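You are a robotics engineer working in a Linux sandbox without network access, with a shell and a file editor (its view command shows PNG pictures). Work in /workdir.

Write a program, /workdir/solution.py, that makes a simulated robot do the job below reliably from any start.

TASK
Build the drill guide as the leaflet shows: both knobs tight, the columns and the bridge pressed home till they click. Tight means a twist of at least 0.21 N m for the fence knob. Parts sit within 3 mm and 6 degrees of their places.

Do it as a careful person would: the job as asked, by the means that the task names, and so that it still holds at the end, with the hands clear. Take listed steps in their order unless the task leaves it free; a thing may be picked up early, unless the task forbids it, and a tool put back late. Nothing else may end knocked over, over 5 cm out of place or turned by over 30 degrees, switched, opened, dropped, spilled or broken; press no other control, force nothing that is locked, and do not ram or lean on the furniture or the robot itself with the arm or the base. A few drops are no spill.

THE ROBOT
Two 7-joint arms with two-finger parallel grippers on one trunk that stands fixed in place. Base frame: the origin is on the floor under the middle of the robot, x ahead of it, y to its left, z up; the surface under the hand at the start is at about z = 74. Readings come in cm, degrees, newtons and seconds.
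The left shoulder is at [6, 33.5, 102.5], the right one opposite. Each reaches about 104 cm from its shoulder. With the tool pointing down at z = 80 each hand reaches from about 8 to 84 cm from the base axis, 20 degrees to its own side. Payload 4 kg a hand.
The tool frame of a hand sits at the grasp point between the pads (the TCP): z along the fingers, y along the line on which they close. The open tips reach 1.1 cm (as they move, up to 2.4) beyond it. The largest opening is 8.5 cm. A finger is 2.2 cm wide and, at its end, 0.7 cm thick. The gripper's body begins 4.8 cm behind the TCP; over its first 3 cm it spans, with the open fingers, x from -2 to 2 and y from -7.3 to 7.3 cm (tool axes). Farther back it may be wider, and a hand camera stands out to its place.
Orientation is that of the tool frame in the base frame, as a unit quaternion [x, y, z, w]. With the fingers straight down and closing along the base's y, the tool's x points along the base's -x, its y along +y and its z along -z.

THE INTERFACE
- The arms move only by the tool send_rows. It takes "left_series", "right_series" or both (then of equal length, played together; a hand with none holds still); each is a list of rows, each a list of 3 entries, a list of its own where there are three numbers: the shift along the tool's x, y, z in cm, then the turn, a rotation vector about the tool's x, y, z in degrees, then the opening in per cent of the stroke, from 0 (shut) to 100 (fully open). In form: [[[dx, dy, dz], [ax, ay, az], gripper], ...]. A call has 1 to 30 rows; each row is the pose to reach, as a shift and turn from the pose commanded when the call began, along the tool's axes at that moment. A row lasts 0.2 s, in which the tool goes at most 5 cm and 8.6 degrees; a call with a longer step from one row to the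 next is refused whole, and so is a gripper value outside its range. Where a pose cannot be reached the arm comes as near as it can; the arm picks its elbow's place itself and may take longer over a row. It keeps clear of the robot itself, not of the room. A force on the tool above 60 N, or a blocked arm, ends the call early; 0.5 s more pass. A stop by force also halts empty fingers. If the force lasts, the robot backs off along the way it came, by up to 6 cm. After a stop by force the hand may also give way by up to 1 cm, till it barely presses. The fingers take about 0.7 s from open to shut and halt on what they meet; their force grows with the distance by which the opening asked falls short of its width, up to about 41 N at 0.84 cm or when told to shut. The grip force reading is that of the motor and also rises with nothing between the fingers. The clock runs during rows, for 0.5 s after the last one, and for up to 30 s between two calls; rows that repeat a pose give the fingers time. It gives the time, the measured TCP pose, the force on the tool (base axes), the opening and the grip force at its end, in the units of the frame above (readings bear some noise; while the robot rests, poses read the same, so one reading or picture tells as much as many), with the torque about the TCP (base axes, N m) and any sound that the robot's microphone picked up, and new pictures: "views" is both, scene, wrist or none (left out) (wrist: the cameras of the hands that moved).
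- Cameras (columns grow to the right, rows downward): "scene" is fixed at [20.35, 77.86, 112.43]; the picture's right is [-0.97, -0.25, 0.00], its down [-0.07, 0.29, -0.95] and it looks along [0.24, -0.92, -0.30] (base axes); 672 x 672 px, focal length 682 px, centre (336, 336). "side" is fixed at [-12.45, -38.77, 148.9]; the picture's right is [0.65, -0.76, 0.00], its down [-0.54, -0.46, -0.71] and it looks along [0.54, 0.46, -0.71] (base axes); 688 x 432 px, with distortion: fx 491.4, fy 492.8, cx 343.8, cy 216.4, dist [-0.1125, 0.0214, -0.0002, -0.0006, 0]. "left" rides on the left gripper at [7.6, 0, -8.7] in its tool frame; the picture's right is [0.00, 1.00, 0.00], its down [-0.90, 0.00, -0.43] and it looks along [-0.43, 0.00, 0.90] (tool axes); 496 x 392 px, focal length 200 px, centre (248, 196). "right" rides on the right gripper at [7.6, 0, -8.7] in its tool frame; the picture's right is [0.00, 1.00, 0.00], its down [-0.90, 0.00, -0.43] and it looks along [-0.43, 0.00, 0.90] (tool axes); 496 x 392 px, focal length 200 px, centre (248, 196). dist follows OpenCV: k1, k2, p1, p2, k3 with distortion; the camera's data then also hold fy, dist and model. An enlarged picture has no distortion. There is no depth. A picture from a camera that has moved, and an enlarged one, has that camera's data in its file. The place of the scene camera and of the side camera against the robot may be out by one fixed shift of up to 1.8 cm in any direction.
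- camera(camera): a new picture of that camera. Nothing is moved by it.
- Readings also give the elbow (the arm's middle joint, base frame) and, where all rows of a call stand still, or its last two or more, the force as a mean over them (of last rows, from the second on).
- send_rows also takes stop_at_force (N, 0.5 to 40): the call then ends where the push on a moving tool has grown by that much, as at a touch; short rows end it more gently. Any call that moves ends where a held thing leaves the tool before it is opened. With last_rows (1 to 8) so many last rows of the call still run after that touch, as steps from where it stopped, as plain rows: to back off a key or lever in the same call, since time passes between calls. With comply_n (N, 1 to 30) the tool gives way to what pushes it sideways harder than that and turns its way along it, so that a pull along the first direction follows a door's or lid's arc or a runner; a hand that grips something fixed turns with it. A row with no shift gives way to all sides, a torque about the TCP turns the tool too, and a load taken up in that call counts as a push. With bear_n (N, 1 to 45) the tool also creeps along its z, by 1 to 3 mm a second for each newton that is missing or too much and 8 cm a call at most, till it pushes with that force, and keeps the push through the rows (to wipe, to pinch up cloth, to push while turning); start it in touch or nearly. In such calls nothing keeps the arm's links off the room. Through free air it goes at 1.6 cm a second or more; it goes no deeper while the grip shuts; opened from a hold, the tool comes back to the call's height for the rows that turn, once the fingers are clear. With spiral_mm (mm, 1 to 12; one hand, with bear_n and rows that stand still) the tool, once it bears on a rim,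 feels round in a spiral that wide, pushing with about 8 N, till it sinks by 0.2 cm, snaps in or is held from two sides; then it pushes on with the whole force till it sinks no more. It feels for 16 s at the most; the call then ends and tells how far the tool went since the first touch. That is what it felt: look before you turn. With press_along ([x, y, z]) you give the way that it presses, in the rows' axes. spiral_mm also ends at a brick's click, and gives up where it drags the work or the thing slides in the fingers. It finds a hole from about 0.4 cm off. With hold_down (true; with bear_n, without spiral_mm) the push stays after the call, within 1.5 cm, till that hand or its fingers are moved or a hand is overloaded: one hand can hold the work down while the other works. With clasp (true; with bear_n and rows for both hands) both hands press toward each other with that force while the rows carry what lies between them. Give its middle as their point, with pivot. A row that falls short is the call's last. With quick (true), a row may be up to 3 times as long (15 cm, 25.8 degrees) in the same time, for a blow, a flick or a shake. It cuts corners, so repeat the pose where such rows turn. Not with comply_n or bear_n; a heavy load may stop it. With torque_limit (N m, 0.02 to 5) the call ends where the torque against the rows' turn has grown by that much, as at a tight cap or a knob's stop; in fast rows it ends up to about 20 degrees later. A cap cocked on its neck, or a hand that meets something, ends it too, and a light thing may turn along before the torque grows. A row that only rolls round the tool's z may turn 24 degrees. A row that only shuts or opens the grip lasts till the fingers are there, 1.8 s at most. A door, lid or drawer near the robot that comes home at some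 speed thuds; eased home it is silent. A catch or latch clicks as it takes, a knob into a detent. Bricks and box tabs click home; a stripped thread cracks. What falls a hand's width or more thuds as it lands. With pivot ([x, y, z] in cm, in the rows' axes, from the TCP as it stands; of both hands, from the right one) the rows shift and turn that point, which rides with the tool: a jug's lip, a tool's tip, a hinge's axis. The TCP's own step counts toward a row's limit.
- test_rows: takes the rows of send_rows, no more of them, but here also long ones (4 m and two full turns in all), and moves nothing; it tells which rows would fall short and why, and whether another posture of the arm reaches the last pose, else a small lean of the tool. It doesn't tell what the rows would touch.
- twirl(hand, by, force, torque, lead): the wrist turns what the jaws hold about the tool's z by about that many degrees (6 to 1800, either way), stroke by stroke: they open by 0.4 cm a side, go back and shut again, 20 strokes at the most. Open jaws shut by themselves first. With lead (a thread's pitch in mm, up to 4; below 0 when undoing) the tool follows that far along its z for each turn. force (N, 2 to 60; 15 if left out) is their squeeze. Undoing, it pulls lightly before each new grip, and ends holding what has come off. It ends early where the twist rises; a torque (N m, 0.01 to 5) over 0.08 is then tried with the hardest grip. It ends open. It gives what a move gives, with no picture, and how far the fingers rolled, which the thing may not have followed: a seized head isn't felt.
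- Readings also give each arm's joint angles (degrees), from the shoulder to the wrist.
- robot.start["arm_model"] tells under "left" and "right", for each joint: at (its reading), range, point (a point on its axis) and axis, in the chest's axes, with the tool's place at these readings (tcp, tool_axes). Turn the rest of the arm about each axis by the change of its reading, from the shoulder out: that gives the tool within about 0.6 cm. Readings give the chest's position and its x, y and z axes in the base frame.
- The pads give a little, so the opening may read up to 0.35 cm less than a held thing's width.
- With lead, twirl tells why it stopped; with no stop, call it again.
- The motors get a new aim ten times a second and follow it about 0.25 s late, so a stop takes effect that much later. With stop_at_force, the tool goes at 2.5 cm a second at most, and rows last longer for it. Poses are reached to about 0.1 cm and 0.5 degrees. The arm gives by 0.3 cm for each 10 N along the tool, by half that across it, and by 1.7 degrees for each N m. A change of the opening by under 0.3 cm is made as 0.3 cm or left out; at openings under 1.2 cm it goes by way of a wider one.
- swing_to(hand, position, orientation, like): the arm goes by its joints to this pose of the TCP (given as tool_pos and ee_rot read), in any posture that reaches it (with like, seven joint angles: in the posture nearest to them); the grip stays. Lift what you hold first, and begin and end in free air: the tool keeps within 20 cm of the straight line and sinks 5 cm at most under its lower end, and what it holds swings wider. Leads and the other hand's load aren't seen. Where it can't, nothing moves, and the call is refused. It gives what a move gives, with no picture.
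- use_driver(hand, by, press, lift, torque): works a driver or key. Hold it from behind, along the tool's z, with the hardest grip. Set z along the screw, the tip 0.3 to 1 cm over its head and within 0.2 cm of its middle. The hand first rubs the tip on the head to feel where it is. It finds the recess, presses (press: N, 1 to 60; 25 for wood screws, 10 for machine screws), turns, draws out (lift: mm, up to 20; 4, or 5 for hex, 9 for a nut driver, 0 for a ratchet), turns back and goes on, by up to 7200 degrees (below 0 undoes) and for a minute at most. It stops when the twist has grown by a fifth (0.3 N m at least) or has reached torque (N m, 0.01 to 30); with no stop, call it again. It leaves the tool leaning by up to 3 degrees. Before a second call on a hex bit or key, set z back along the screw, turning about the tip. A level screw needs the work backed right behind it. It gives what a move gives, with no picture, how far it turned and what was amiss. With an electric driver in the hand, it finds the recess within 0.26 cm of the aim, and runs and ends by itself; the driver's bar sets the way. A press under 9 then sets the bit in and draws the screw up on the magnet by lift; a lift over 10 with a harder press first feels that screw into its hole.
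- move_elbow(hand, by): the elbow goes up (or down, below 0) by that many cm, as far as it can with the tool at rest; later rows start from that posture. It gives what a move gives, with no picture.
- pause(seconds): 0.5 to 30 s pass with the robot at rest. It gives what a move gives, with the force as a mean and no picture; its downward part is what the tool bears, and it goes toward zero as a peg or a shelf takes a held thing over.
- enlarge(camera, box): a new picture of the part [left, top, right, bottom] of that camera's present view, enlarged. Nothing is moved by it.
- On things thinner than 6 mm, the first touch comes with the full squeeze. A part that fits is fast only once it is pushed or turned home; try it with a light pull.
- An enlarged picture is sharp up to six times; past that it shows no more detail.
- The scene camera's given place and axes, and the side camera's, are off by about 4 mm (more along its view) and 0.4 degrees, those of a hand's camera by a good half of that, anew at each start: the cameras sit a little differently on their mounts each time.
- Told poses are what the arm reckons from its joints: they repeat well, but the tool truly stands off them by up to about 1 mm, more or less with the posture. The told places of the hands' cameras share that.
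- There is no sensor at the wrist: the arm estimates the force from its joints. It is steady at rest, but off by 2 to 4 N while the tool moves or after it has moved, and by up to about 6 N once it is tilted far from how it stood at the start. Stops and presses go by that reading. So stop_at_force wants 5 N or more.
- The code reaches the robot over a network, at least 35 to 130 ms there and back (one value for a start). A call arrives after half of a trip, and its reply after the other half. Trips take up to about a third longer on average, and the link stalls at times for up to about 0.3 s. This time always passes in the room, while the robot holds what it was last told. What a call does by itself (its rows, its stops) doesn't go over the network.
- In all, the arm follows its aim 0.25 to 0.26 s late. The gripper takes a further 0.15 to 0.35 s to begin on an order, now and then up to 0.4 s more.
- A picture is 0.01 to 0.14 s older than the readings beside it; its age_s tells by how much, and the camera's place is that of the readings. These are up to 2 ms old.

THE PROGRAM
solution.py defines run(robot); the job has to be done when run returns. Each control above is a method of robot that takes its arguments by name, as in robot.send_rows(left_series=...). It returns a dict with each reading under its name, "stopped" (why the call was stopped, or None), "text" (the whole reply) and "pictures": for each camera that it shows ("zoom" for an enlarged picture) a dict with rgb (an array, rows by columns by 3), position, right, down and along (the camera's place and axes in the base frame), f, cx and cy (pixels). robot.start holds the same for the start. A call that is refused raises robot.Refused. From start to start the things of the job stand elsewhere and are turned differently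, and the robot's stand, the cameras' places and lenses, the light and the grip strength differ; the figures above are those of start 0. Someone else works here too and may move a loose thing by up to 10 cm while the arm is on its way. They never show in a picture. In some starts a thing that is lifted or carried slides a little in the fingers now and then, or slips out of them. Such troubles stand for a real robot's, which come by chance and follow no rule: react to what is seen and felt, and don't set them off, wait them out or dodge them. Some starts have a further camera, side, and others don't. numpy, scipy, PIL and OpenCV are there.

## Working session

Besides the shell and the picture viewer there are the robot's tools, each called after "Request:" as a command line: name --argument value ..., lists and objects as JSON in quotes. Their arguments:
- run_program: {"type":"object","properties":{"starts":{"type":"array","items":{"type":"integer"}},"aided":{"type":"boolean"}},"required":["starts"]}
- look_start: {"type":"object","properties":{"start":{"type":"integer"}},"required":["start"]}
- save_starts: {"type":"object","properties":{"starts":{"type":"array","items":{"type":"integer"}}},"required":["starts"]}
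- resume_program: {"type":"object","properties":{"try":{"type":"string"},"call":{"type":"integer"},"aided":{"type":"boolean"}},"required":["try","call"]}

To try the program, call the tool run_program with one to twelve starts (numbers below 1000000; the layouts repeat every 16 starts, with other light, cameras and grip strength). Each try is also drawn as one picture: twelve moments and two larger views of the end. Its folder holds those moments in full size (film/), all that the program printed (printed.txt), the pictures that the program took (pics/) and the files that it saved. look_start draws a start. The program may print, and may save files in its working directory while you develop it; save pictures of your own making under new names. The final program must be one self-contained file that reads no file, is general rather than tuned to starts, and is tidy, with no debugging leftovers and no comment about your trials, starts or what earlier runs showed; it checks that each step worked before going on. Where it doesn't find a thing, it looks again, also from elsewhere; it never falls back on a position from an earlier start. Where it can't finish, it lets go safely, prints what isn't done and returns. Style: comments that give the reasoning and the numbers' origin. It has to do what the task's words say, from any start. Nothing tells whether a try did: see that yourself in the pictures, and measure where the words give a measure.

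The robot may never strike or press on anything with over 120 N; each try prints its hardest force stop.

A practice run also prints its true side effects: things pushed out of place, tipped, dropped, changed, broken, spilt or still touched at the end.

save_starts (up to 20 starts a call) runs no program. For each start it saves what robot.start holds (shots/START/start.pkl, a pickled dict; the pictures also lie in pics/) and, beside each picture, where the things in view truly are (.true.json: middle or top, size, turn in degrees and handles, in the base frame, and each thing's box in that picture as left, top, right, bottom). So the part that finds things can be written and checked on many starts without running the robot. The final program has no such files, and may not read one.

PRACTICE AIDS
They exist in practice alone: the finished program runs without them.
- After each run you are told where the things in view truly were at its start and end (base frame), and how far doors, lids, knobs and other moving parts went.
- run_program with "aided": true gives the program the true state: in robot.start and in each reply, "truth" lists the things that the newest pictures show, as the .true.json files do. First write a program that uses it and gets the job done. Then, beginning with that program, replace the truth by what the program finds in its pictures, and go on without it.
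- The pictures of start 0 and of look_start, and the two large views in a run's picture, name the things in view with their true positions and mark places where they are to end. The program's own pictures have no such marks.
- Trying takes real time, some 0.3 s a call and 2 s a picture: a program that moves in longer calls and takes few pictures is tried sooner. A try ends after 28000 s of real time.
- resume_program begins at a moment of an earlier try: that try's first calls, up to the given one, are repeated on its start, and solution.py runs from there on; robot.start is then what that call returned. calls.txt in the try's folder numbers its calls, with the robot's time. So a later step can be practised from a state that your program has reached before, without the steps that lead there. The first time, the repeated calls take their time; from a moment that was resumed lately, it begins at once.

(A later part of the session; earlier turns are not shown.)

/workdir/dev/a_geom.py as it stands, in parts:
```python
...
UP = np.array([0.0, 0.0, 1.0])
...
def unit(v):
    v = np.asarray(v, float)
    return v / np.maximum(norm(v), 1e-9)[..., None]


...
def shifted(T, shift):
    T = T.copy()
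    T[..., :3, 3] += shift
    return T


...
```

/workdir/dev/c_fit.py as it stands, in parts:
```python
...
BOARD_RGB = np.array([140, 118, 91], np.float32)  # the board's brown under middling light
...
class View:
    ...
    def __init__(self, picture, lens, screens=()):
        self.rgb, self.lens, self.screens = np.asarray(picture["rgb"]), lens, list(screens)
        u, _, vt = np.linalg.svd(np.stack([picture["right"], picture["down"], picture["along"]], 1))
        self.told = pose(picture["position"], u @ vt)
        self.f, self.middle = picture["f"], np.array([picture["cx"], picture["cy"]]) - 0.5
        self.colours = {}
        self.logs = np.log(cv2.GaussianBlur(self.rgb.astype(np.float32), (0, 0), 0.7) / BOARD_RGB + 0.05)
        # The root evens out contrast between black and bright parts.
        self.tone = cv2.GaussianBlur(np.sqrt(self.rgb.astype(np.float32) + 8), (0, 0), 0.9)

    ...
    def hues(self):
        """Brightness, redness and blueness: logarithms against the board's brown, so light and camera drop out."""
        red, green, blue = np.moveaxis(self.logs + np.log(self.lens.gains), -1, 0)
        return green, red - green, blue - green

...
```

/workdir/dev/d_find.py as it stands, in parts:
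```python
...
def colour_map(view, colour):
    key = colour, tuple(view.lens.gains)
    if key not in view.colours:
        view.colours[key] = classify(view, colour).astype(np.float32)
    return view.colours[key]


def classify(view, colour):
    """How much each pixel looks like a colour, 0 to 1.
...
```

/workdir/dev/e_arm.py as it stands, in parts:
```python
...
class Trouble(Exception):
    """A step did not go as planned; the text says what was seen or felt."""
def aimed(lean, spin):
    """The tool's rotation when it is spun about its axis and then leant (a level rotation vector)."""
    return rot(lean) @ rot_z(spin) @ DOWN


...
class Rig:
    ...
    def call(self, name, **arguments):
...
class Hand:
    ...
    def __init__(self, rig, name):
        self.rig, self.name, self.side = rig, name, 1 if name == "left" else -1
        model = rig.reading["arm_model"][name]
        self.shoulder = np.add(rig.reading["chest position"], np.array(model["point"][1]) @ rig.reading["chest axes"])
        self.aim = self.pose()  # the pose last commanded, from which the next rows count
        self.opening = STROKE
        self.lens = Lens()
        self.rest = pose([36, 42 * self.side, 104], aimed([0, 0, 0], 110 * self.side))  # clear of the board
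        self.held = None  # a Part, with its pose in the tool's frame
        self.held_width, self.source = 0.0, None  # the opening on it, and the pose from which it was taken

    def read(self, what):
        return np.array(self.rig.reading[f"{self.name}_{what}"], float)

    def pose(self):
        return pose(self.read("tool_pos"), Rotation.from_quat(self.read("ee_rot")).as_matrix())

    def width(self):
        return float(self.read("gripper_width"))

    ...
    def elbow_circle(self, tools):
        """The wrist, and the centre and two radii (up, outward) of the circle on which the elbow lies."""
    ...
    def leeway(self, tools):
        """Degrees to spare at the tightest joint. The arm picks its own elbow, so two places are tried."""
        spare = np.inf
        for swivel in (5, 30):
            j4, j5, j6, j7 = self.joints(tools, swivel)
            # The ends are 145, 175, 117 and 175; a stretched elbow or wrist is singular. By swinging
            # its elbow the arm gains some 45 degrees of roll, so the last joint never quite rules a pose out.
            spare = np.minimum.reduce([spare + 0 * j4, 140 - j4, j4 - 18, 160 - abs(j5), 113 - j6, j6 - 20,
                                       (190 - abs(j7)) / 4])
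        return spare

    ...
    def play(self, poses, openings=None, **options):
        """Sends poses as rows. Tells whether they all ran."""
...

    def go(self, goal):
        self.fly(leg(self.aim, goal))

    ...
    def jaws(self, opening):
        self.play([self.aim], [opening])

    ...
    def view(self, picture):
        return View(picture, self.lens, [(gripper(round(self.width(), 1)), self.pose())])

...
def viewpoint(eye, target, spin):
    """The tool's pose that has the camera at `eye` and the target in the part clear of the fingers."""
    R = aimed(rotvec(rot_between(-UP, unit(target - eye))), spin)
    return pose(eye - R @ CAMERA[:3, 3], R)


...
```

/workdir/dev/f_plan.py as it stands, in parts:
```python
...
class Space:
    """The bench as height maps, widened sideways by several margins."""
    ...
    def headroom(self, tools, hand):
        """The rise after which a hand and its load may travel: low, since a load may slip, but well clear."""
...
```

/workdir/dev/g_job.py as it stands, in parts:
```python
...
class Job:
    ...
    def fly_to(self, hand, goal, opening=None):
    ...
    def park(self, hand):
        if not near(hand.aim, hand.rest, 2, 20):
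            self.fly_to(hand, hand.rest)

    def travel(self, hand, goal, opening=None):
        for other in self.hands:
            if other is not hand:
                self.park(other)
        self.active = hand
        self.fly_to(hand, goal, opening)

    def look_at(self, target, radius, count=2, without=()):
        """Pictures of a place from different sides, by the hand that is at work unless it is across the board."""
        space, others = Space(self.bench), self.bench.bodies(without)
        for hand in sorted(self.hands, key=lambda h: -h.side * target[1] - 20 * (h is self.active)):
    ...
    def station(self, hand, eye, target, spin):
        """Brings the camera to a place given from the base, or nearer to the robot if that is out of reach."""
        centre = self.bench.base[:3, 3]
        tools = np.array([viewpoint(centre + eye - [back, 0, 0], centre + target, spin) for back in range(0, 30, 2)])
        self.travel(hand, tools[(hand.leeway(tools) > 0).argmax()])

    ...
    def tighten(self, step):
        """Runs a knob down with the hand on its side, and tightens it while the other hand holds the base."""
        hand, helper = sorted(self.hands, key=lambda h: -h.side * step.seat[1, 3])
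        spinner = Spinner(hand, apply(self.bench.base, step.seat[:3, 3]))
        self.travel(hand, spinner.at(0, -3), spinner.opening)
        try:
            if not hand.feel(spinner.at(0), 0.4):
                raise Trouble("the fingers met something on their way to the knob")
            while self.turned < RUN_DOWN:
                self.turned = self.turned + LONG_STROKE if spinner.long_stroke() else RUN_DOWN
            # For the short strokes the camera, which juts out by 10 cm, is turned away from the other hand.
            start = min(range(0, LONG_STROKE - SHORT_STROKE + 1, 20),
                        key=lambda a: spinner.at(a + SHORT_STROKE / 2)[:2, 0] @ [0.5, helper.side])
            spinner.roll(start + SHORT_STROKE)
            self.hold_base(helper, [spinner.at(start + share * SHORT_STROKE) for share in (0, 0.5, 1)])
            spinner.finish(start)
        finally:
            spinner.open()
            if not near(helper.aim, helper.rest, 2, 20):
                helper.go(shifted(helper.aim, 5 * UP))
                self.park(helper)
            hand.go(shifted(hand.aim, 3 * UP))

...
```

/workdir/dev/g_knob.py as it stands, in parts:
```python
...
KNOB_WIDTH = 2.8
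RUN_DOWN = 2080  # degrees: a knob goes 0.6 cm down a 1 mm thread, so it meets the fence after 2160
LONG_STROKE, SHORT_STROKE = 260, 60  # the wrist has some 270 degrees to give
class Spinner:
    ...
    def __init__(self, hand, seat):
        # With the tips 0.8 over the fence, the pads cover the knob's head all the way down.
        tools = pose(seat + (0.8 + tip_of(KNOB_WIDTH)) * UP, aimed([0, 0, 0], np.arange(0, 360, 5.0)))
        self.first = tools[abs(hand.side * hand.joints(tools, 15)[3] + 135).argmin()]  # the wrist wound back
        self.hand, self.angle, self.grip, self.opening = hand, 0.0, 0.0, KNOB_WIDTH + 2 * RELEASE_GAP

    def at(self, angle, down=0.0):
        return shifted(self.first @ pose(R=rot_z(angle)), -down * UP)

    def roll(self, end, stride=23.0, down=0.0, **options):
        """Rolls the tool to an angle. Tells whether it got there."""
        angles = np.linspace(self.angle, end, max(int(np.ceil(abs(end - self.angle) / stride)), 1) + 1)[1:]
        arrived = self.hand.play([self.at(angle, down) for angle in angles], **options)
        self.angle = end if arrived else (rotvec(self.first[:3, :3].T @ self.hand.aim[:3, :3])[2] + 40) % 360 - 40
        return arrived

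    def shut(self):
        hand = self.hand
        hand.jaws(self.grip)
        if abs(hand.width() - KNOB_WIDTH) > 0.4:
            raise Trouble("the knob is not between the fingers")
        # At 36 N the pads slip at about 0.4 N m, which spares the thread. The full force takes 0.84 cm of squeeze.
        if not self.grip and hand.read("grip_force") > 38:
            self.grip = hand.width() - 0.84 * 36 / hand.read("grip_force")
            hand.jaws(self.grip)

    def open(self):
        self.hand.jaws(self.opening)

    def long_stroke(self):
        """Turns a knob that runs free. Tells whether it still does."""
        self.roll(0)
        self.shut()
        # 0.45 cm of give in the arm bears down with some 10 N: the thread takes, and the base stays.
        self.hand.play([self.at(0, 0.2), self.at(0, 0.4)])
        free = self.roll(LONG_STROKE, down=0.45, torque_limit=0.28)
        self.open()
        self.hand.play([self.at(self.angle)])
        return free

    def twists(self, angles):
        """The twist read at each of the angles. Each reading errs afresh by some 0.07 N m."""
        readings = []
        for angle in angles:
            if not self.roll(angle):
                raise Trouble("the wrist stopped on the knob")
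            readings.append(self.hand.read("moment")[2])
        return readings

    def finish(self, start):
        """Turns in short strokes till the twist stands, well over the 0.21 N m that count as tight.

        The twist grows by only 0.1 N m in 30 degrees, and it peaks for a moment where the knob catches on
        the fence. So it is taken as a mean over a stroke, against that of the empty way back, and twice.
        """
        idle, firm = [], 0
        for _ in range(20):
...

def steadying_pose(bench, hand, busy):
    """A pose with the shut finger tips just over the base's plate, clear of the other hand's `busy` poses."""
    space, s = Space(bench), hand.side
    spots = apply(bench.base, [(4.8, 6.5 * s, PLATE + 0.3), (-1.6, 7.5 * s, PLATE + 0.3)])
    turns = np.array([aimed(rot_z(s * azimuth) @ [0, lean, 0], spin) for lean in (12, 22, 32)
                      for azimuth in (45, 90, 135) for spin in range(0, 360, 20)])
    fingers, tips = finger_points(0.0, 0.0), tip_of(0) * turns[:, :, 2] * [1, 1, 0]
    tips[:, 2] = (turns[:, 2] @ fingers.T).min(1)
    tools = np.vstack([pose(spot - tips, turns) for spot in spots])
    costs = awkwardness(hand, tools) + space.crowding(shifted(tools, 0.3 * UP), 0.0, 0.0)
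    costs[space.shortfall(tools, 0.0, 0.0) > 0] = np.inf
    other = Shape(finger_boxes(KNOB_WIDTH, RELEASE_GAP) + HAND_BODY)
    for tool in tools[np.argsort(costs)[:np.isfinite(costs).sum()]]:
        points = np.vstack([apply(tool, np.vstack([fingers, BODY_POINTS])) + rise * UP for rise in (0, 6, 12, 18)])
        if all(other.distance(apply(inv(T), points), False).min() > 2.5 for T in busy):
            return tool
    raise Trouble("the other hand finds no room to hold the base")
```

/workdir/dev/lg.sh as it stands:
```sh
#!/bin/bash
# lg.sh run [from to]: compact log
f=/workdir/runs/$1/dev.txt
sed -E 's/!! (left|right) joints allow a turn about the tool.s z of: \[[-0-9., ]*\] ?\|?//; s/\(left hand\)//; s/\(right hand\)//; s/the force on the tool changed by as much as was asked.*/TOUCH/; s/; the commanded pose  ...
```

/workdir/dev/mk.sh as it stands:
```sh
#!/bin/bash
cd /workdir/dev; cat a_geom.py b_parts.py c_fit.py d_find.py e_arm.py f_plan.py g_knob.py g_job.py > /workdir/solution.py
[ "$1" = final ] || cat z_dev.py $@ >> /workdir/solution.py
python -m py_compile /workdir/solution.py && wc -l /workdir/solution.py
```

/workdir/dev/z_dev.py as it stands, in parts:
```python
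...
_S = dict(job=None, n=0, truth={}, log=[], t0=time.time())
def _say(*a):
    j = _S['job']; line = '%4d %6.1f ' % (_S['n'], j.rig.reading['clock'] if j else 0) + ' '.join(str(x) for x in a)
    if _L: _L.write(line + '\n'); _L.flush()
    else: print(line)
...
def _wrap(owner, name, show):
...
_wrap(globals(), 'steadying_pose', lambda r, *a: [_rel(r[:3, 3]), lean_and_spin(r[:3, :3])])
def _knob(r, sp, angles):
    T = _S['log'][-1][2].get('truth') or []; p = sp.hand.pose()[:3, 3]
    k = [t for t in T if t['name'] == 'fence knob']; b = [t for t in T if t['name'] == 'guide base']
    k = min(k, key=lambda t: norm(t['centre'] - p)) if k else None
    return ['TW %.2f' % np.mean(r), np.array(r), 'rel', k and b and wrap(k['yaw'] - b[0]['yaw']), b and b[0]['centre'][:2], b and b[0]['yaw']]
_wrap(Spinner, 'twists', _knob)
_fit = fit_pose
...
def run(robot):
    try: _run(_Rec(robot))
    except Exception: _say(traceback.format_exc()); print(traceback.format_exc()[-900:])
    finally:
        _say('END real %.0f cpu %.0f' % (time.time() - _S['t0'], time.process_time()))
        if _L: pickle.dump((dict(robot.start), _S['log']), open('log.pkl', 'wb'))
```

```bash
cd /workdir/dev; python - <<'E'
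import re
def sub(f,a,b):
    s=open(f).read(); assert s.count(a)==1,(f,a,s.count(a)); open(f,'w').write(s.replace(a,b))
# memory
sub('c_fit.py','''        self.colours = {}
        self.logs = np.log(cv2.GaussianBlur(self.rgb.astype(np.float32), (0, 0), 0.7) / BOARD_RGB + 0.05)
''','''        self.colour = None, None  # the colour map made last, and what it is of
''')
sub('c_fit.py','''        red, green, blue = np.moveaxis(self.logs + np.log(self.lens.gains), -1, 0)
''','''        logs = np.log(cv2.GaussianBlur(self.rgb.astype(np.float32), (0, 0), 0.7) / BOARD_RGB + 0.05)
        red, green, blue = np.moveaxis(logs + np.log(self.lens.gains), -1, 0)
''')
sub('d_find.py','''    if key not in view.colours:
        view.colours[key] = classify(view, colour).astype(np.float32)
    return view.colours[key]
''','''    if view.colour[1] != key:
        view.colour = classify(view, colour).astype(np.float32), key
    return view.colour[0]
''')
# shoulder
sub('e_arm.py','''self.rest = pose([36, 42 * self.side, 104], aimed([0, 0, 0], 110 * self.side))''','''self.rest = pose([45, 50 * self.side, 102], aimed([0, 0, 0], 110 * self.side))''')
sub('e_arm.py','''        spare = np.inf
        for swivel in (5, 30):''','''        wrist, centre, up, _ = self.elbow_circle(tools)
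        # The shoulder is singular where the upper arm stands upright, so that has to lean forward.
        forward = (unit(centre + up - self.shoulder) * unit((wrist - self.shoulder) * [1, 1, 0])).sum(-1)
        spare = 2 * (np.degrees(np.arcsin(forward)) - 4)
        for swivel in (5, 30):''')
sub('e_arm.py','''np.minimum.reduce([spare + 0 * j4, 140 - j4, j4 - 18, 160 - abs(j5), 113 - j6, j6 - 20,
                                       (190 - abs(j7)) / 4])''','''np.minimum.reduce([spare, 140 - j4, j4 - 18, 160 - abs(j5), 113 - j6, j6 - 20, (190 - abs(j7)) / 4])''')
sub('e_arm.py','''    def go(self, goal):''','''    def is_wound(self):
        """Whether the upper arm has passed through upright: the shoulder is then inside out and near its ends."""
        _, tilt, twist = self.read("joint angles")[:3]
        return tilt < 0 or abs(twist) > 120

    def unwind(self):
        """Swings the arm into its plain posture, the tool ending where it is."""
        self.rig.call("swing_to", hand=self.name, position=self.aim[:3, 3].tolist(), like=[0, 20, 0, 90, 0, 70, 45],
                      orientation=Rotation.from_matrix(self.aim[:3, :3]).as_quat().tolist())
        self.aim = self.pose()

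    def go(self, goal):''')
sub('g_job.py','''        self.active = hand
        self.fly_to(hand, goal, opening)
''','''        self.active = hand
        if hand.is_wound():  # in a swing the tool may sink by 5 cm
            self.fly_to(hand, shifted(hand.rest, (6 + max(Space(self.bench).headroom(hand.rest[None], hand)[0], 0)) * UP))
            hand.unwind()
        self.fly_to(hand, goal, opening)
''')
sub('g_job.py','''        """Brings the camera to a place given from the base, or nearer to the robot if that is out of reach."""
        centre = self.bench.base[:3, 3]
        tools = np.array([viewpoint(centre + eye - [back, 0, 0], centre + target, spin) for back in range(0, 30, 2)])
''','''        """Brings the camera to a place given from the base, or as near to it as the arm's reach allows."""
        centre = self.bench.base[:3, 3]
        tools = np.array([viewpoint(centre + eye + [ahead, 0, 0], centre + target, spin)
                          for ahead in sorted(range(-28, 17, 2), key=abs)])
''')
# knob
s=open('g_knob.py').read()
a=s.index('    def shut(self):'); b=s.index('def steadying_pose')
s=s[:a]+'''    def shut(self):
        self.hand.jaws(0.0)
        if abs(self.hand.width() - KNOB_WIDTH) > 0.4:
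            raise Trouble("the knob is not between the fingers")

    def open(self):
        self.hand.jaws(self.opening)

    def long_stroke(self, angle):
        """Turns a knob that runs free. Tells whether it did so all the way."""
        self.roll(0)
        self.shut()
        # 0.45 cm of give in the arm bears down with some 10 N: the thread takes, and the base stays.
        self.hand.play([self.at(0, 0.2), self.at(0, 0.4)])
        free = self.roll(angle, down=0.45, torque_limit=0.28)
        self.open()
        self.hand.play([self.at(self.angle)])
        return free

    def twist_at(self, angle):
        """The twist read at an angle. It has a bias of up to 0.15 N m, and each reading errs afresh by 0.07."""
        if not self.roll(angle):
            raise Trouble("the wrist stopped on the knob")
        return self.hand.read("moment")[2]

    def short_stroke(self, start, bias):
        """Turns step by step till the knob stands firm, well over the 0.21 N m that count as tight.

        On the fence the twist grows by 0.1 N m in 10 degrees. A weak grip gives way at about 0.4 N m: the pads
        then climb from the flats of the twelve-sided head onto its corners, which are 0.1 cm farther apart.
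        """
        twists, widths = [], [self.hand.width()]
        for angle in start + np.arange(5, SHORT_STROKE + 1, 5):
            twists.append(self.twist_at(angle) - bias)
            widths.append(self.hand.width())
            climbed = widths[-1] - min(widths) > 0.06 and np.sort(twists)[-3:].sum() > 3 * 0.25
            if climbed or twists[-1] > 0.45:
                return True
        return False

    def finish(self, start):
        """Tightens till two strokes in a row end firm: the twist may also peak where the knob first meets the fence."""
        idle, firm = [], 0
        for _ in range(20):
            self.roll(start + SHORT_STROKE)
            idle += [self.twist_at(start + share * SHORT_STROKE) for share in (0.8, 0.6, 0.4, 0.2, 0)]
            self.shut()
            firm = firm + 1 if self.short_stroke(start, np.mean(idle)) else 0
            self.open()
            if firm == 2:
                return
        raise Trouble("the knob doesn't come tight")


'''+s[b:]
s=s.replace("self.hand, self.angle, self.grip, self.opening = hand, 0.0, 0.0, KNOB_WIDTH","self.hand, self.angle, self.opening = hand, 0.0, KNOB_WIDTH")
open('g_knob.py','w').write(s)
sub('g_job.py','''            while self.turned < RUN_DOWN:
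                self.turned = self.turned + LONG_STROKE if spinner.long_stroke() else RUN_DOWN
''','''            stops = 0  # a single one may come from the reading's noise
            while self.turned < RUN_DOWN - SHORT_STROKE:
                stops = 0 if spinner.long_stroke(min(LONG_STROKE, RUN_DOWN - self.turned)) else stops + 1
                self.turned = self.turned + spinner.angle if stops < 2 else RUN_DOWN
''')
sub('z_dev.py','''    return ['TW %.2f' % np.mean(r), np.array(r), 'rel',''','''    return ['TW', r, 'bias %.2f' % bias, 'at', sp.angle - start, 'rel',''')
sub('z_dev.py',"def _knob(r, sp, angles):","def _knob(r, sp, start, bias):")
sub('z_dev.py',"_wrap(Spinner, 'twists', _knob)","_wrap(Spinner, 'short_stroke', _knob)")
sub('z_dev.py',"        _say('END real %.0f cpu %.0f' % (time.time() - _S['t0'], time.process_time()))","        import resource; _say('END real %.0f cpu %.0f rss %.0f' % (time.time() - _S['t0'], time.process_time(), resource.getrusage(resource.RUSAGE_SELF).ru_maxrss / 1024))")
E
cat > x_unwind.py <<'E'
def _run(robot):
    job = Job(robot); h = job.hands[0]; job.bench.base = pose([52.5, 7, 75.2])
    job.bench.clutter[:] = 80
    _say(h.read('joint angles'), h.is_wound())
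    job.travel(h, pose([45, 10, 100], aimed([0, 0, 0], 100)))
    _say(h.read('joint angles'), h.is_wound())
    job.park(h)
E
./mk.sh x_unwind.py; cat ../runs/021_start36/printed.txt | tail -3
```

```text
2217 /workdir/solution.py
knob: the left hand stopped on its way (out of reach)
knob: the left hand stopped on its way (out of reach)
Stopped: the knob is not in its place. Not done: knob, knob, column, column, spring seat, spring seat, spring, spring, carriage, stop ring, depth stop, bridge
```

Request:
resume_program --try "021_start36" --call 96 --aided true

```text
start 36: the program ran to its end; ended at 190 s after 8 calls; force stops 0; side effects: none; picture: runs/025_start36/film.png
truly, at the start (base frame, cm): drill bush middle [40.2, 11.9, 76.3], turned -128.0 degrees; edge fence middle [34.2, 7.7, 75.8], turned 91.0 degrees; spring seat middle [47.1, 35.3, 75.7], turned -23.0 degrees; return spring middle [55.9, 33.7, 78.2], turned 63.0 degrees; spring seat middle [49.0, 22.0, 75.7], turned 137.0 degrees; return spring middle [49.5, 30.2, 78.2], turned 68.0 degrees; guide carriage middle [65.6, -14.6, 80.6], turned 109.0 degrees; depth stop middle [35.6, -1.6, 78.2], turned -64.0 degrees; stop ring middle [41.6, 21.7, 75.8], turned 12.0 degrees; fence knob middle [33.6, -9.3, 76.2], turned -165.0 degrees; guide column middle [61.5, 32.0, 83.5], turned 90.0 degrees; fence knob middle [57.3, -17.9, 76.2], turned -170.0 degrees; guide column middle [61.5, 25.5, 83.5], turned 90.0 degrees; top bridge middle [48.8, -13.0, 76.0], turned -90.0 degrees; blue work t-shirt middle [54.9, 50.6, 79.0], its own corners (two of the hem, then the upper outer ends) [[50.6, 40.8, 74.6], [52.5, 44.0, 74.5], [58.9, 41.0, 77.4], [57.4, 41.0, 74.8]], the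 middle of its top edge [57.0, 56.5, 82.2], 12% lying open; grey laundry tub middle [55.5, 51.0, 78.2], turned -90.0 degrees
truly, at the end (base frame, cm): drill bush middle [54.0, 7.0, 76.4], turned 70.0 degrees; edge fence middle [47.7, 7.0, 76.5], turned -90.0 degrees; spring seat middle [47.1, 35.3, 75.7], turned -23.0 degrees; return spring middle [55.9, 33.7, 78.2], turned 63.0 degrees; spring seat middle [49.0, 22.0, 75.7], turned 137.0 degrees; return spring middle [49.5, 30.2, 78.2], turned 68.0 degrees; guide carriage middle [65.6, -14.6, 80.6], turned 109.0 degrees; depth stop middle [35.6, -1.6, 78.2], turned -64.0 degrees; stop ring middle [41.6, 21.7, 75.8], turned 12.0 degrees; fence knob middle [33.6, -9.3, 76.2], turned -165.0 degrees; guide column middle [61.5, 32.0, 83.5], turned 90.0 degrees; fence knob middle [57.3, -17.9, 76.2], turned -170.0 degrees; guide column middle [61.5, 25.5, 83.5], turned 90.0 degrees; top bridge middle [48.8, -13.0, 76.0], turned -90.0 degrees; blue work t-shirt middle [54.9, 50.6, 79.0], its own corners (two of the hem, then the upper outer ends) [[50.6, 40.8, 74.6], [52.5, 44.0, 74.5], [58.9, 41.0, 77.4], [57.4, 41.0, 74.8]], the middle of its top edge [57.0, 56.5, 82.2], 12% lying open; folded blue work t-shirt middle [50.4, -39.9, 76.9], turned -89.0 degrees
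```

```bash
cd /workdir/dev; ./lg.sh 025_start36 | cut -c1-250; cat ../runs/025_start36/printed.txt | tail
```

```text
 0 167.0 [-121.9 -35.5 -175.9 94.5 3.8 45.3 174.9] True
 1 167.0 . r 6 [45.02, -49.99, 101.95] F [0.2, 0.6, -1.7] Mz 0.1 w 8.5 0.2 [-33, 18, -13, 89, 4, 72, 89] 
 2 168.8 . l 23 [44.74, 50.1, 107.98] F [1.1, 1.8, -0.4] Mz -0.12 w 8.5 0.0 [-166, -24, -118, 80, -21, 87, 116] 
 3 174.0 . l 2 [44.98, 49.97, 108.0] F [1.0, 2.2, -0.8] Mz -0.06 w 8.5 0.0 [-167, -24, -118, 80, -21, 87, 117] 
 4 174.9 . l 0 {'hand': 'left', 'by': 25} [45.03, 49.96, 108.01] F [0.0, 2.2, -0.7] Mz -0.07 w 8.5 0.1 [-170, -22, -125, 80, -18, 86, 114] !! left hand out of reach, approached as far as the arm can: row 1
 5 176.0 . l 2 [45.03, 49.95, 108.02] F [-0.1, 2.2, -0.7] Mz -0.07 w 8.5 0.1 [-170, -22, -125, 80, -18, 86, 114] 
 6 177.0 . l 0 {'hand': 'left', 'position': [45.0, 50.0, 108.0], 'like': [0, 20, 0, 90, 0, 70, 45], 'orientation': [0.8191520442889917, -0.5735764363510462, 0.0, 0.0]} [44.98, 50.03, 108.0] F [0.4, 0.9, -1.9] Mz -0.02 w 8.5 0.0 [-42, 17, -26, 81, 8, 
 7 183.4 . l 14 [44.87, 9.97, 100.04] F [0.5, 1.4, -1.9] Mz -0.04 w 8.5 0.0 [6, 26, -36, 87, 16, 72, 35] 
 7 186.8 [ 6.7 26. -36.2 87. 16. 72.1 35.2] False
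 8 186.8 . l 14 [45.0, 49.97, 102.01] F [-0.3, -1.7, -3.5] Mz 0.07 w 8.5 0.0 [-42, 19, -25, 89, 8, 72, 85] 
 8 190.2 END real 126 cpu 1 rss 97
```

```bash
cd /workdir/dev; ./mk.sh; (for i in $(seq 1 400); do sleep 10; echo $(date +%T) $(free -m | awk '/Mem/{print $3}'); done > /tmp/mem.log 2>&1 &) 
```

```text
2210 /workdir/solution.py
```

Request:
run_program --starts '[48,49,50,51,53,56]' --aided true

```text
start 48: the program ran to its end; ended at 1266 s after 977 calls; force stops 0; side effects: none; picture: runs/026_start48/film.png
truly, at the start (base frame, cm): drill bush middle [26.0, 14.0, 76.3], turned -54.0 degrees; edge fence middle [29.5, -6.4, 76.5], turned 81.0 degrees; spring seat middle [54.7, 11.1, 75.7], turned 157.0 degrees; return spring middle [43.5, 22.0, 78.2], turned -90.0 degrees; spring seat middle [32.5, 12.8, 75.7], turned -161.0 degrees; return spring middle [43.5, 15.5, 78.2], turned -90.0 degrees; guide carriage middle [51.3, -20.6, 80.6], turned -132.0 degrees; depth stop middle [24.0, -29.2, 78.2], turned -76.0 degrees; stop ring middle [41.3, 26.8, 75.3], turned -107.0 degrees; fence knob middle [32.8, -17.4, 76.2], turned 13.0 degrees; guide column middle [51.5, 22.0, 83.5], turned 90.0 degrees; fence knob middle [23.3, -4.2, 76.2], turned 46.0 degrees; guide column middle [51.5, 15.5, 83.5], turned 90.0 degrees; top bridge middle [38.8, -23.0, 76.0], turned -90.0 degrees; blue work t-shirt middle [44.9, 40.7, 79.0], its own corners (two of the hem, then the upper outer ends) [[40.6, 30.8, 74.6], [42.4, 34.0, 74.5], [48.9, 31.0, 77.4], [47.4, 31.0, 74.8]], the middle of its top edge [47.0, 46.6, 82.2], 12% lying open; grey laundry tub middle [45.5, 41.0, 78.2], turned -90.0 degrees
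truly, at the end (base frame, cm): drill bush middle [44.5, -3.2, 76.4], turned -29.0 degrees; edge fence middle [38.2, -3.2, 76.5], turned -91.0 degrees; spring seat middle [44.4, -8.7, 79.5], turned -95.0 degrees; return spring middle [44.4, 2.3, 83.0], turned 87.0 degrees; spring seat middle [44.5, 2.3, 79.5], turned -178.0 degrees; return spring middle [44.4, -8.6, 83.0], turned -141.0 degrees; guide carriage middle [43.6, -3.2, 86.3], turned -91.0 degrees; depth stop middle [41.7, -0.7, 87.5], turned -147.0 degrees; stop ring middle [44.4, -8.7, 89.6], turned 30.0 degrees; fence knob middle [38.6, -6.6, 78.6], turned -60.0 degrees; guide column middle [44.5, 2.3, 84.7], turned -63.0 degrees; fence knob middle [38.7, 0.4, 78.6], turned 2.0 degrees; guide column middle [44.4, -8.7, 84.7], turned -61.0 degrees; top bridge middle [45.9, -3.2, 92.7], turned -90.0 degrees; chalk reel middle [49.5, -41.6, 79.4], turned -78.0 degrees; blue work t-shirt middle [44.9, 40.7, 79.0], its own corners (two of the hem, then the upper outer ends) [[40.6, 30.8, 74.6], [42.4, 34.0, 74.5], [48.9, 31.0, 77.4], [47.4, 31.0, 74.8]], the middle of its top edge [47.0, 46.6, 82.2], 12% lying open
knob: the knob doesn't come tight
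The drill guide is built.

start 49: the program ran to its end; ended at 1058 s after 644 calls; force stops 0; side effects: none; picture: runs/026_start49/film.png
truly, at the start (base frame, cm): drill bush middle [27.9, 11.6, 76.3], turned -171.0 degrees; edge fence middle [32.6, 2.0, 76.5], turned -90.0 degrees; spring seat middle [39.8, 29.8, 75.7], turned 14.0 degrees; return spring middle [45.4, 25.2, 78.2], turned 41.0 degrees; spring seat middle [30.9, 31.6, 75.3], turned 153.0 degrees; return spring middle [48.5, 20.5, 78.2], turned -90.0 degrees; guide carriage middle [59.2, -20.2, 80.6], turned -94.0 degrees; depth stop middle [32.2, -20.2, 78.2], turned -147.0 degrees; stop ring middle [39.2, 17.0, 75.8], turned -16.0 degrees; fence knob middle [57.6, 4.2, 76.2], turned -129.0 degrees; guide column middle [56.5, 27.0, 83.5], turned 90.0 degrees; fence knob middle [37.4, -16.0, 76.2], turned 162.0 degrees; guide column middle [56.5, 20.5, 83.5], turned 90.0 degrees; top bridge middle [43.8, -18.0, 76.0], turned -90.0 degrees; guide base middle [47.5, 2.0, 77.1], turned -90.0 degrees; guide parts board middle [44.0, 2.0, 78.0], turned -90.0 degrees
truly, at the end (base frame, cm): drill bush middle [49.0, 2.1, 76.4], turned 177.0 degrees; edge fence middle [42.7, 1.9, 76.5], turned -90.0 degrees; spring seat middle [49.0, -3.5, 79.5], turned -10.0 degrees; return spring middle [48.9, 7.5, 83.0], turned 4.0 degrees; spring seat middle [49.0, 7.4, 79.5], turned 71.0 degrees; return spring middle [48.9, -3.4, 83.0], turned -157.0 degrees; guide carriage middle [48.1, 2.0, 86.3], turned -90.0 degrees; depth stop middle [46.2, 4.5, 87.5], turned 80.0 degrees; stop ring middle [49.0, -3.5, 89.6], turned -46.0 degrees; fence knob middle [43.2, -1.5, 78.6],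 turned 128.0 degrees; guide column middle [49.0, 7.5, 84.7], turned -50.0 degrees; fence knob middle [43.2, 5.5, 78.6], turned 40.0 degrees; guide column middle [49.0, -3.5, 84.7], turned -50.0 degrees; top bridge middle [50.4, 2.0, 92.7], turned -90.0 degrees; blue work t-shirt middle [49.9, 45.8, 79.0], its own corners (two of the hem, then the upper outer ends) [[45.5, 35.9, 74.6], [47.4, 39.1, 74.5], [53.8, 36.1, 77.4], [52.4, 36.1, 74.8]], the middle of its top edge [52.1, 51.6, 82.2], 12% lying open; folded blue work t-shirt middle [45.4, -44.9, 76.9], turned -89.0 degrees
The drill guide is built.

start 50: the program ran to its end; ended at 1476 s after 829 calls; force stops 0; side effects: none; picture: runs/026_start50/film.png
truly, at the start (base frame, cm): drill bush middle [32.0, 6.6, 76.3], turned -147.0 degrees; edge fence middle [27.6, -3.0, 76.5], turned -90.0 degrees; spring seat middle [47.8, 23.6, 75.7], turned -172.0 degrees; return spring middle [39.5, 22.0, 78.2], turned -113.0 degrees; spring seat middle [56.5, 4.6, 75.2], turned 176.0 degrees; return spring middle [41.7, 14.4, 78.2], turned -88.0 degrees; guide carriage middle [49.1, -23.0, 81.0], turned -90.0 degrees; depth stop middle [23.1, -5.8, 78.2], turned -135.0 degrees; stop ring middle [23.8, 21.1, 75.8], turned -59.0 degrees; fence knob middle [31.0, -13.4, 76.2], turned 166.0 degrees; guide column middle [51.5, 22.0, 83.5], turned 90.0 degrees; fence knob middle [31.8, -22.9, 76.2], turned -35.0 degrees; guide column middle [51.5, 15.5, 83.5], turned 90.0 degrees; top bridge middle [38.8, -23.0, 76.0], turned -90.0 degrees; chalk reel middle [49.5, -41.6, 79.4], turned -78.0 degrees; blue work t-shirt middle [44.9, 40.6, 79.0], its own corners (two of the hem, then the upper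 outer ends) [[40.6, 30.8, 74.6], [42.5, 34.0, 74.5], [48.9, 31.0, 77.4], [47.4, 31.0, 74.8]], the middle of its top edge [47.0, 46.5, 82.2], 12% lying open
truly, at the end (base frame, cm): drill bush middle [44.3, -3.1, 76.4], turned 85.0 degrees; edge fence middle [38.1, -3.0, 76.5], turned -91.0 degrees; spring seat middle [44.2, -8.6, 79.5], turned 47.0 degrees; return spring middle [44.2, -8.7, 83.0], turned -62.0 degrees; spring seat middle [44.4, 2.3, 79.5], turned 137.0 degrees; return spring middle [44.4, 2.4, 83.0], turned -81.0 degrees; guide carriage middle [43.5, -3.1, 86.3], turned -91.0 degrees; depth stop middle [41.6, -0.6, 87.5], turned 146.0 degrees; stop ring middle [44.2, -8.7, 89.6], turned -10.0 degrees; fence knob middle [38.4, -6.5, 78.6], turned 113.0 degrees; guide column middle [44.4, 2.4, 84.7], turned -56.0 degrees; fence knob middle [38.6, 0.5, 78.6], turned -122.0 degrees; guide column middle [44.2, -8.6, 84.7], turned -71.0 degrees; top bridge middle [45.8, -3.1, 92.7], turned -91.0 degrees; blue work t-shirt middle [44.9, 40.6, 79.0], its own corners (two of the hem, then the upper outer ends) [[40.6, 30.8, 74.6], [42.5, 34.0, 74.5], [48.9, 31.0, 77.4], [47.4, 31.0, 74.8]], the middle of its top edge [47.0, 46.5, 82.2], 12% lying open; chalk reel middle [49.5, -41.6, 79.4], turned -78.0 degrees
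spring seat: the spring seat is no longer where it was seen
spring seat: the spring seat is no longer where it was seen
spring seat: the spring seat is no longer where it was seen
spring seat: the spring seat is no longer where it was seen
spring seat: the spring seat lies where the fingers can't get at it
spring seat: the spring seat lies where the fingers can't get at it
spring seat: the spring seat lies where the fingers can't get at it
spring seat: the left hand stopped on its way (out of reach)
The drill guide is built.

start 51: the program ran to its end; ended at 1022 s after 555 calls; force stops 0; side effects: none; picture: runs/026_start51/film.png
truly, at the start (base frame, cm): drill bush middle [36.0, 22.0, 76.3], turned -150.0 degrees; edge fence middle [32.6, -3.0, 76.5], turned -90.0 degrees; spring seat middle [61.0, 1.3, 75.4], turned -51.0 degrees; return spring middle [45.1, 23.9, 78.2], turned 47.0 degrees; spring seat middle [57.2, 11.3, 75.7], turned -172.0 degrees; return spring middle [48.5, 15.5, 78.2], turned -90.0 degrees; guide carriage middle [72.4, -17.2, 75.9], turned 102.0 degrees; depth stop middle [35.8, -20.0, 78.2], turned -125.0 degrees; stop ring middle [27.9, 18.1, 75.8], turned -76.0 degrees; fence knob middle [32.5, -12.7, 76.2], turned 72.0 degrees; guide column middle [56.5, 22.0, 83.5], turned 90.0 degrees; fence knob middle [30.1, -21.4, 76.2], turned 63.0 degrees; guide column middle [56.5, 15.5, 83.5], turned 90.0 degrees; top bridge middle [48.1, -23.4, 76.0], turned 109.0 degrees; guide base middle [47.5, -3.0, 77.1], turned -90.0 degrees; guide parts board middle [44.0, -3.0, 78.0], turned -90.0 degrees
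truly, at the end (base frame, cm): drill bush middle [49.1, -3.0, 76.4], turned -27.0 degrees; edge fence middle [42.8, -2.8, 76.5], turned -91.0 degrees; spring seat middle [49.0, -8.4, 79.5], turned -28.0 degrees; return spring middle [49.1, 2.5, 83.0], turned -10.0 degrees; spring seat middle [49.2, 2.5, 79.5], turned -102.0 degrees; return spring middle [49.1, -8.4, 83.0], turned 161.0 degrees; guide carriage middle [72.4, -17.2, 75.9], turned 102.0 degrees; depth stop middle [35.9, -20.0, 78.2], turned -125.0 degrees; stop ring middle [28.0, 18.1, 75.8], turned -76.0 degrees; fence knob middle [43.3, -6.4, 78.6], turned 38.0 degrees; guide column middle [49.2, 2.5, 84.7], turned -71.0 degrees; fence knob middle [43.4, 0.6, 78.6], turned 87.0 degrees; guide column middle [49.0, -8.5, 84.7], turned -60.0 degrees; top bridge middle [48.3, -23.4, 76.0], turned 109.0 degrees; earplug box middle [42.5, -41.5, 79.1], turned -98.0 degrees; folded blue work t-shirt middle [45.4, -49.9, 76.9], turned -89.0 degrees
spring seat: the fingers met something on their way to the spring seat
carriage: the carriage lies where the fingers can't get at it
carriage: the carriage lies where the fingers can't get at it
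carriage: the carriage lies where the fingers can't get at it
carriage: the carriage lies where the fingers can't get at it
carriage: the carriage lies where the fingers can't get at it
carriage: the carriage lies where the fingers can't get at it
carriage: the carriage lies where the fingers can't get at it
carriage: the carriage lies where the fingers can't get at it
carriage: the carriage lies where the fingers can't get at it
carriage: the carriage lies where the fingers can't get at it
Stopped: the carriage is not in its place. Not done: carriage, stop ring, depth stop, bridge

start 53: the program ran to its end; ended at 1152 s after 680 calls; force stops 0; side effects: none; picture: runs/026_start53/film.png
truly, at the start (base frame, cm): drill bush middle [54.4, 28.4, 75.3], turned 0.0 degrees; edge fence middle [32.6, -3.0, 76.5], turned -90.0 degrees; spring seat middle [58.8, 8.5, 75.7], turned 113.0 degrees; return spring middle [50.8, 20.3, 78.2], turned 16.0 degrees; spring seat middle [37.1, 7.0, 75.7], turned 79.0 degrees; return spring middle [45.9, 18.9, 78.2], turned 140.0 degrees; guide carriage middle [54.1, -23.0, 81.0], turned -90.0 degrees; depth stop middle [28.3, -14.5, 78.2], turned 156.0 degrees; stop ring middle [36.6, 23.1, 75.8], turned -128.0 degrees; fence knob middle [58.7, -10.2, 76.2], turned -14.0 degrees; guide column middle [56.5, 22.0, 83.5], turned 90.0 degrees; fence knob middle [60.2, -2.8, 76.2], turned -47.0 degrees; guide column middle [56.5, 15.5, 83.5], turned 90.0 degrees; top bridge middle [43.8, -23.0, 76.0], turned -90.0 degrees; blue work t-shirt middle [49.9, 40.7, 79.0], its own corners (two of the hem, then the upper outer ends) [[45.6, 30.8, 74.6], [47.5, 34.0, 74.5], [53.9, 31.0, 77.5], [52.4, 31.0, 74.8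]], the middle of its top edge [52.1, 46.6, 82.2], 12% lying open; grey laundry tub middle [50.5, 41.0, 78.2], turned -90.0 degrees
truly, at the end (base frame, cm): drill bush middle [49.0, -3.2, 76.4], turned -56.0 degrees; edge fence middle [42.8, -3.1, 76.5], turned -92.0 degrees; spring seat middle [49.3, 2.3, 79.5], turned 152.0 degrees; return spring middle [49.2, 2.3, 83.0], turned -131.0 degrees; spring seat middle [48.9, -8.7, 79.5], turned 7.0 degrees; return spring middle [48.9, -8.8, 83.0], turned 147.0 degrees; guide carriage middle [48.2, -3.2, 86.3], turned -91.0 degrees; depth stop middle [46.4, -0.6, 87.5], turned 76.0 degrees; stop ring middle [49.0, -8.7, 89.6], turned 17.0 degrees; fence knob middle [43.4, 0.5, 78.6], turned -122.0 degrees; guide column middle [49.3, 2.3, 84.7], turned -70.0 degrees; fence knob middle [43.2, -6.5, 78.6], turned 167.0 degrees; guide column middle [48.9, -8.7, 84.7], turned -48.0 degrees; top bridge middle [50.6, -3.2, 92.7], turned -92.0 degrees; earplug box middle [42.5, -41.5, 79.1], turned -98.0 degrees; folded blue work t-shirt middle [45.4, -49.9, 76.9], turned -89.0 degrees
fence: the fence is no longer where it was seen
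spring seat: the spring seat lies where the fingers can't get at it
The drill guide is built.

start 56: the program ran to its end; ended at 1062 s after 608 calls; force stops 0; side effects: none; picture: runs/026_start56/film.png
truly, at the start (base frame, cm): drill bush middle [33.6, 24.6, 76.3], turned -51.0 degrees; edge fence middle [37.6, -3.0, 76.5], turned -90.0 degrees; spring seat middle [55.4, 10.4, 75.7], turned 61.0 degrees; return spring middle [50.8, 22.7, 78.2], turned 47.0 degrees; spring seat middle [66.8, 7.1, 75.3], turned -90.0 degrees; return spring middle [49.9, 18.3, 78.2], turned 162.0 degrees; guide carriage middle [59.1, -23.0, 81.0], turned -90.0 degrees; depth stop middle [34.3, -13.8, 78.2], turned 153.0 degrees; stop ring middle [66.3, 14.3, 75.3], turned -24.0 degrees; fence knob middle [62.9, -12.1, 76.2], turned 176.0 degrees; guide column middle [61.5, 22.0, 83.5], turned 90.0 degrees; fence knob middle [41.6, -24.1, 76.2], turned -54.0 degrees; guide column middle [61.5, 15.5, 83.5], turned 90.0 degrees; top bridge middle [48.8, -23.0, 76.0], turned -90.0 degrees; blue work t-shirt middle [54.9, 40.7, 79.0], its own corners (two of the hem, then the upper outer ends) [[50.6, 30.8, 74.6], [52.4, 34.0, 74.5], [58.9, 31.0, 77.4], [57.4, 31.0, 74.8]], the middle of its top edge [57.0, 46.6, 82.2], 12% lying open; grey laundry tub middle [55.5, 41.0, 78.2], turned -90.0 degrees
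truly, at the end (base frame, cm): drill bush middle [54.3, -3.1, 76.4], turned 142.0 degrees; edge fence middle [48.0, -3.0, 76.5], turned -92.0 degrees; spring seat middle [54.1, -8.7, 79.5], turned -76.0 degrees; return spring middle [54.5, 2.3, 83.0], turned 53.0 degrees; spring seat middle [54.5, 2.4, 79.5], turned 0.0 degrees; return spring middle [54.1, -8.7, 83.0], turned 180.0 degrees; guide carriage middle [53.5, -3.1, 86.3], turned -91.0 degrees; depth stop middle [51.5, -0.6, 87.5], turned -56.0 degrees; stop ring middle [54.2, -8.6, 89.6], turned 26.0 degrees; fence knob middle [48.4, -6.5, 78.6], turned 55.0 degrees; guide column middle [54.5, 2.4, 84.7], turned -62.0 degrees; fence knob middle [48.6, 0.5, 78.6], turned -23.0 degrees; guide column middle [54.2, -8.6, 84.7], turned -74.0 degrees; top bridge middle [55.8, -3.2, 92.7], turned -92.0 degrees; earplug box middle [47.5, -41.5, 79.1], turned -98.0 degrees; folded blue work t-shirt middle [50.4, -49.9, 76.9], turned -89.0 degrees
The drill guide is built.
```

```bash
cd /workdir/dev; sort -k2 -n /tmp/mem.log | tail -1; for s in 48 49 50 51 53 56; do tail -1 ../runs/026_start$s/dev.txt; done; python turns.py 026_start{48,49,50,51,53,56} | sed -E 's/(final [0-9.]+) (.{0,150}).*/\1 \2/' ; ./lg.sh 026_start48 | grep -E "short_stroke|TROUBLE|tighten|torque grew" | cut -c1-150 | head -50
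```

```text
23:05:19 2102
 977 1265.7 END real 2681 cpu 112 rss 333
 644 1057.6 END real 1617 cpu 137 rss 382
 829 1475.8 END real 2170 cpu 224 rss 521
 555 1022.4 END real 1434 cpu 179 rss 341
 680 1151.7 END real 1780 cpu 152 rss 474
 608 1061.8 END real 1661 cpu 108 rss 318
== 026_start48
-1 first 66.0 final 2195.0 -1(9.2) 259(9.2) 381(9.1) 641(9.1) 901(9.0) 929(9.0) 990(9.0) 999(9.0) 1009(9.0) 1019(9.0) 1029(8.9) 1039(8.9) 1049(8.9) 1059(8.9) 1069(8.9) 1079(8.9)
1 first 129.0 final 2196.0 -1(9.2) 260(9.2) 519(9.1) 778(9.0) 1037(9.0) 1298(8.9) 1558(8.8) 1816(8.7) 2076(8.7) 2085(8.7) 2095(8.7) 2106(8.7) 2115(8.6) 2126(8.6) 2135(8.6) 2145(
== 026_start49
-1 first 258.0 final 2200.0 261(9.2) 521(9.1) 779(9.0) 1038(9.0) 1299(8.9) 1562(8.8) 1820(8.7) 2078(8.7) 2088(8.7) 2098(8.7) 2108(8.6) 2118(8.6) 2128(8.6) 2138(8.6) 2148(8.6) 215
1 first 163.0 final 2193.0 256(9.2) 514(9.1) 774(9.0) 1034(9.0) 1044(9.0) 1299(8.9) 1387(8.9) 1648(8.8) 1908(8.7) 2066(8.7) 2076(8.7) 2086(8.7) 2096(8.7) 2106(8.7) 2116(8.6) 212
== 026_start50
-1 first 247.0 final 2203.0 259(9.2) 512(9.1) 768(9.0) 1026(9.0) 1287(8.9) 1551(8.8) 1808(8.7) 2061(8.7) 2071(8.7) 2081(8.7) 2090(8.7) 2100(8.7) 2110(8.6) 2120(8.6) 2130(8.6) 214
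1 first 7.0 final 2198.0 257(9.2) 516(9.1) 776(9.0) 1039(9.0) 1296(8.9) 1549(8.8) 1801(8.7) 2059(8.7) 2069(8.7) 2079(8.7) 2089(8.7) 2099(8.7) 2109(8.6) 2119(8.6) 2127(8.6) 213
== 026_start51
-1 first 165.0 final 2196.0 255(9.2) 512(9.1) 772(9.0) 1032(9.0) 1294(8.9) 1551(8.8) 1804(8.7) 2062(8.7) 2072(8.7) 2082(8.7) 2092(8.7) 2102(8.7) 2112(8.6) 2122(8.6) 2133(8.6) 214
1 first 216.0 final 2198.0 260(9.2) 523(9.1) 780(9.0) 1037(9.0) 1296(8.9) 1556(8.8) 1819(8.7) 2076(8.7) 2086(8.7) 2096(8.7) 2105(8.7) 2115(8.6) 2125(8.6) 2135(8.6) 2145(8.6) 215
== 026_start53
-1 first 296.0 final 2197.0 259(9.2) 521(9.1) 780(9.0) 1036(9.0) 1295(8.9) 1555(8.8) 1817(8.7) 2076(8.7) 2086(8.7) 2096(8.7) 2106(8.7) 2116(8.6) 2126(8.6) 2136(8.6) 2146(8.6) 215
1 first 11.0 final 1841.0 258(9.2) 518(9.1) 779(9.0) 1038(9.0) 1293(8.9) 1444(8.7) 1703(8.7) 1713(8.7) 1724(8.7) 1733(8.7) 1743(8.7) 1753(8.6) 1764(8.6) 1773(8.6) 1783(8.6) 179
== 026_start56
-1 first 191.0 final 2204.0 258(9.2) 518(9.1) 779(9.0) 1039(9.0) 1293(8.9) 1548(8.8) 1806(8.7) 1868(8.7) 2060(8.7) 2070(8.7) 2080(8.7) 2090(8.7) 2100(8.7) 2110(8.6) 2119(8.6) 213
1 first 111.0 final 2202.0 135(9.2) 394(9.1) 655(9.1) 917(9.0) 1174(8.9) 1430(8.8) 1688(8.8) 1948(8.7) 2076(8.7) 2086(8.7) 2095(8.7) 2106(8.7) 2115(8.6) 2125(8.6) 2135(8.6) 2145
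 110 188.1 >> tighten knob
 122 213.6 . r 12 {'torque_limit': 0.28} [-4.23 -3.52 5.54] F [0.8, 1.1, -1.3] Mz 0.31 w 2.84 35.9 [35, 34, -5, 110, 5, 35, 29] stopped in row 6 : the
 140 247.5 . r 12 {'torque_limit': 0.28} [-4.31 -3.54 5.47] F [-1.5, -0.7, -1.1] Mz 0.32 w 2.81 35.9 [11, 41, -40, 109, 38, 43, 92] stopped in row 3 :
 146 253.7 . r 12 {'torque_limit': 0.28} [-4.24 -3.6 5.53] F [-0.7, -1.1, -0.4] Mz 0.07 w 2.81 36.0 [24, 36, -20, 110, 20, 37, 76] stopped in row 4 : 
 171 283.1 short_stroke TW False bias 0.03 at 60 rel 97.0 [42.5, -3.1] -90.0 
 191 298.9 short_stroke TW False bias 0.08 at 60 rel 37.0 [42.5, -3.1] -90.0 
 211 314.8 short_stroke TW False bias 0.10 at 60 rel -23.0 [42.5, -3.1] -90.0 
 231 330.9 short_stroke TW False bias 0.11 at 60 rel -83.0 [42.5, -3.1] -90.0 
 251 346.9 short_stroke TW False bias 0.11 at 60 rel -143.0 [42.5, -3.1] -90.0 
 271 362.8 short_stroke TW False bias 0.11 at 60 rel 157.0 [42.6, -3.1] -90.0 
 291 378.6 short_stroke TW False bias 0.12 at 60 rel 97.0 [42.6, -3.1] -90.0 
 311 395.0 short_stroke TW False bias 0.11 at 60 rel 37.0 [42.6, -3.1] -90.0 
 331 410.9 short_stroke TW False bias 0.10 at 60 rel -24.0 [42.6, -3.1] -90.0 
 351 426.7 short_stroke TW False bias 0.10 at 60 rel -83.0 [42.6, -3.1] -90.0 
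 371 442.8 short_stroke TW False bias 0.10 at 60 rel -142.0 [42.6, -3.1] -90.0 
 391 459.0 short_stroke TW False bias 0.10 at 60 rel 156.0 [42.6, -3.1] -90.0 
 411 474.8 short_stroke TW False bias 0.10 at 60 rel 96.0 [42.6, -3.1] -90.0 
 431 491.2 short_stroke TW False bias 0.10 at 60 rel 36.0 [42.6, -3.1] -90.0 
 451 507.3 short_stroke TW False bias 0.09 at 60 rel -25.0 [42.6, -3.1] -90.0 
 471 523.2 short_stroke TW False bias 0.10 at 60 rel -85.0 [42.6, -3.1] -90.0 
 491 539.3 short_stroke TW False bias 0.10 at 60 rel -145.0 [42.6, -3.1] -90.0 
 511 555.8 short_stroke TW False bias 0.10 at 60 rel 155.0 [42.6, -3.1] -90.0 
 531 571.8 short_stroke TW False bias 0.11 at 60 rel 95.0 [42.6, -3.1] -90.0 
 551 587.8 short_stroke TW False bias 0.11 at 60 rel 44.0 [42.6, -3.1] -90.0 
 557 596.9 TROUBLE tighten the knob doesn't come tight
 559 598.9 >> tighten knob
 575 622.5 short_stroke TW True bias 0.01 at 15 rel 31.0 [42.6, -3.1] -91.0 
 584 630.4 short_stroke TW True bias 0.09 at 5 rel 30.0 [42.6, -3.1] -91.0 
 618 675.9 >> tighten knob
 693 815.6 short_stroke TW False bias -0.07 at 60 rel 154.0 [42.8, -3.2] -91.0 
 713 831.9 short_stroke TW False bias -0.02 at 60 rel 101.0 [42.8, -3.2] -91.0 
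 722 839.5 short_stroke TW True bias -0.02 at 5 rel 97.0 [42.8, -3.2] -91.0 
 731 848.1 short_stroke TW True bias -0.03 at 5 rel 93.0 [42.8, -3.2] -91.0 
```

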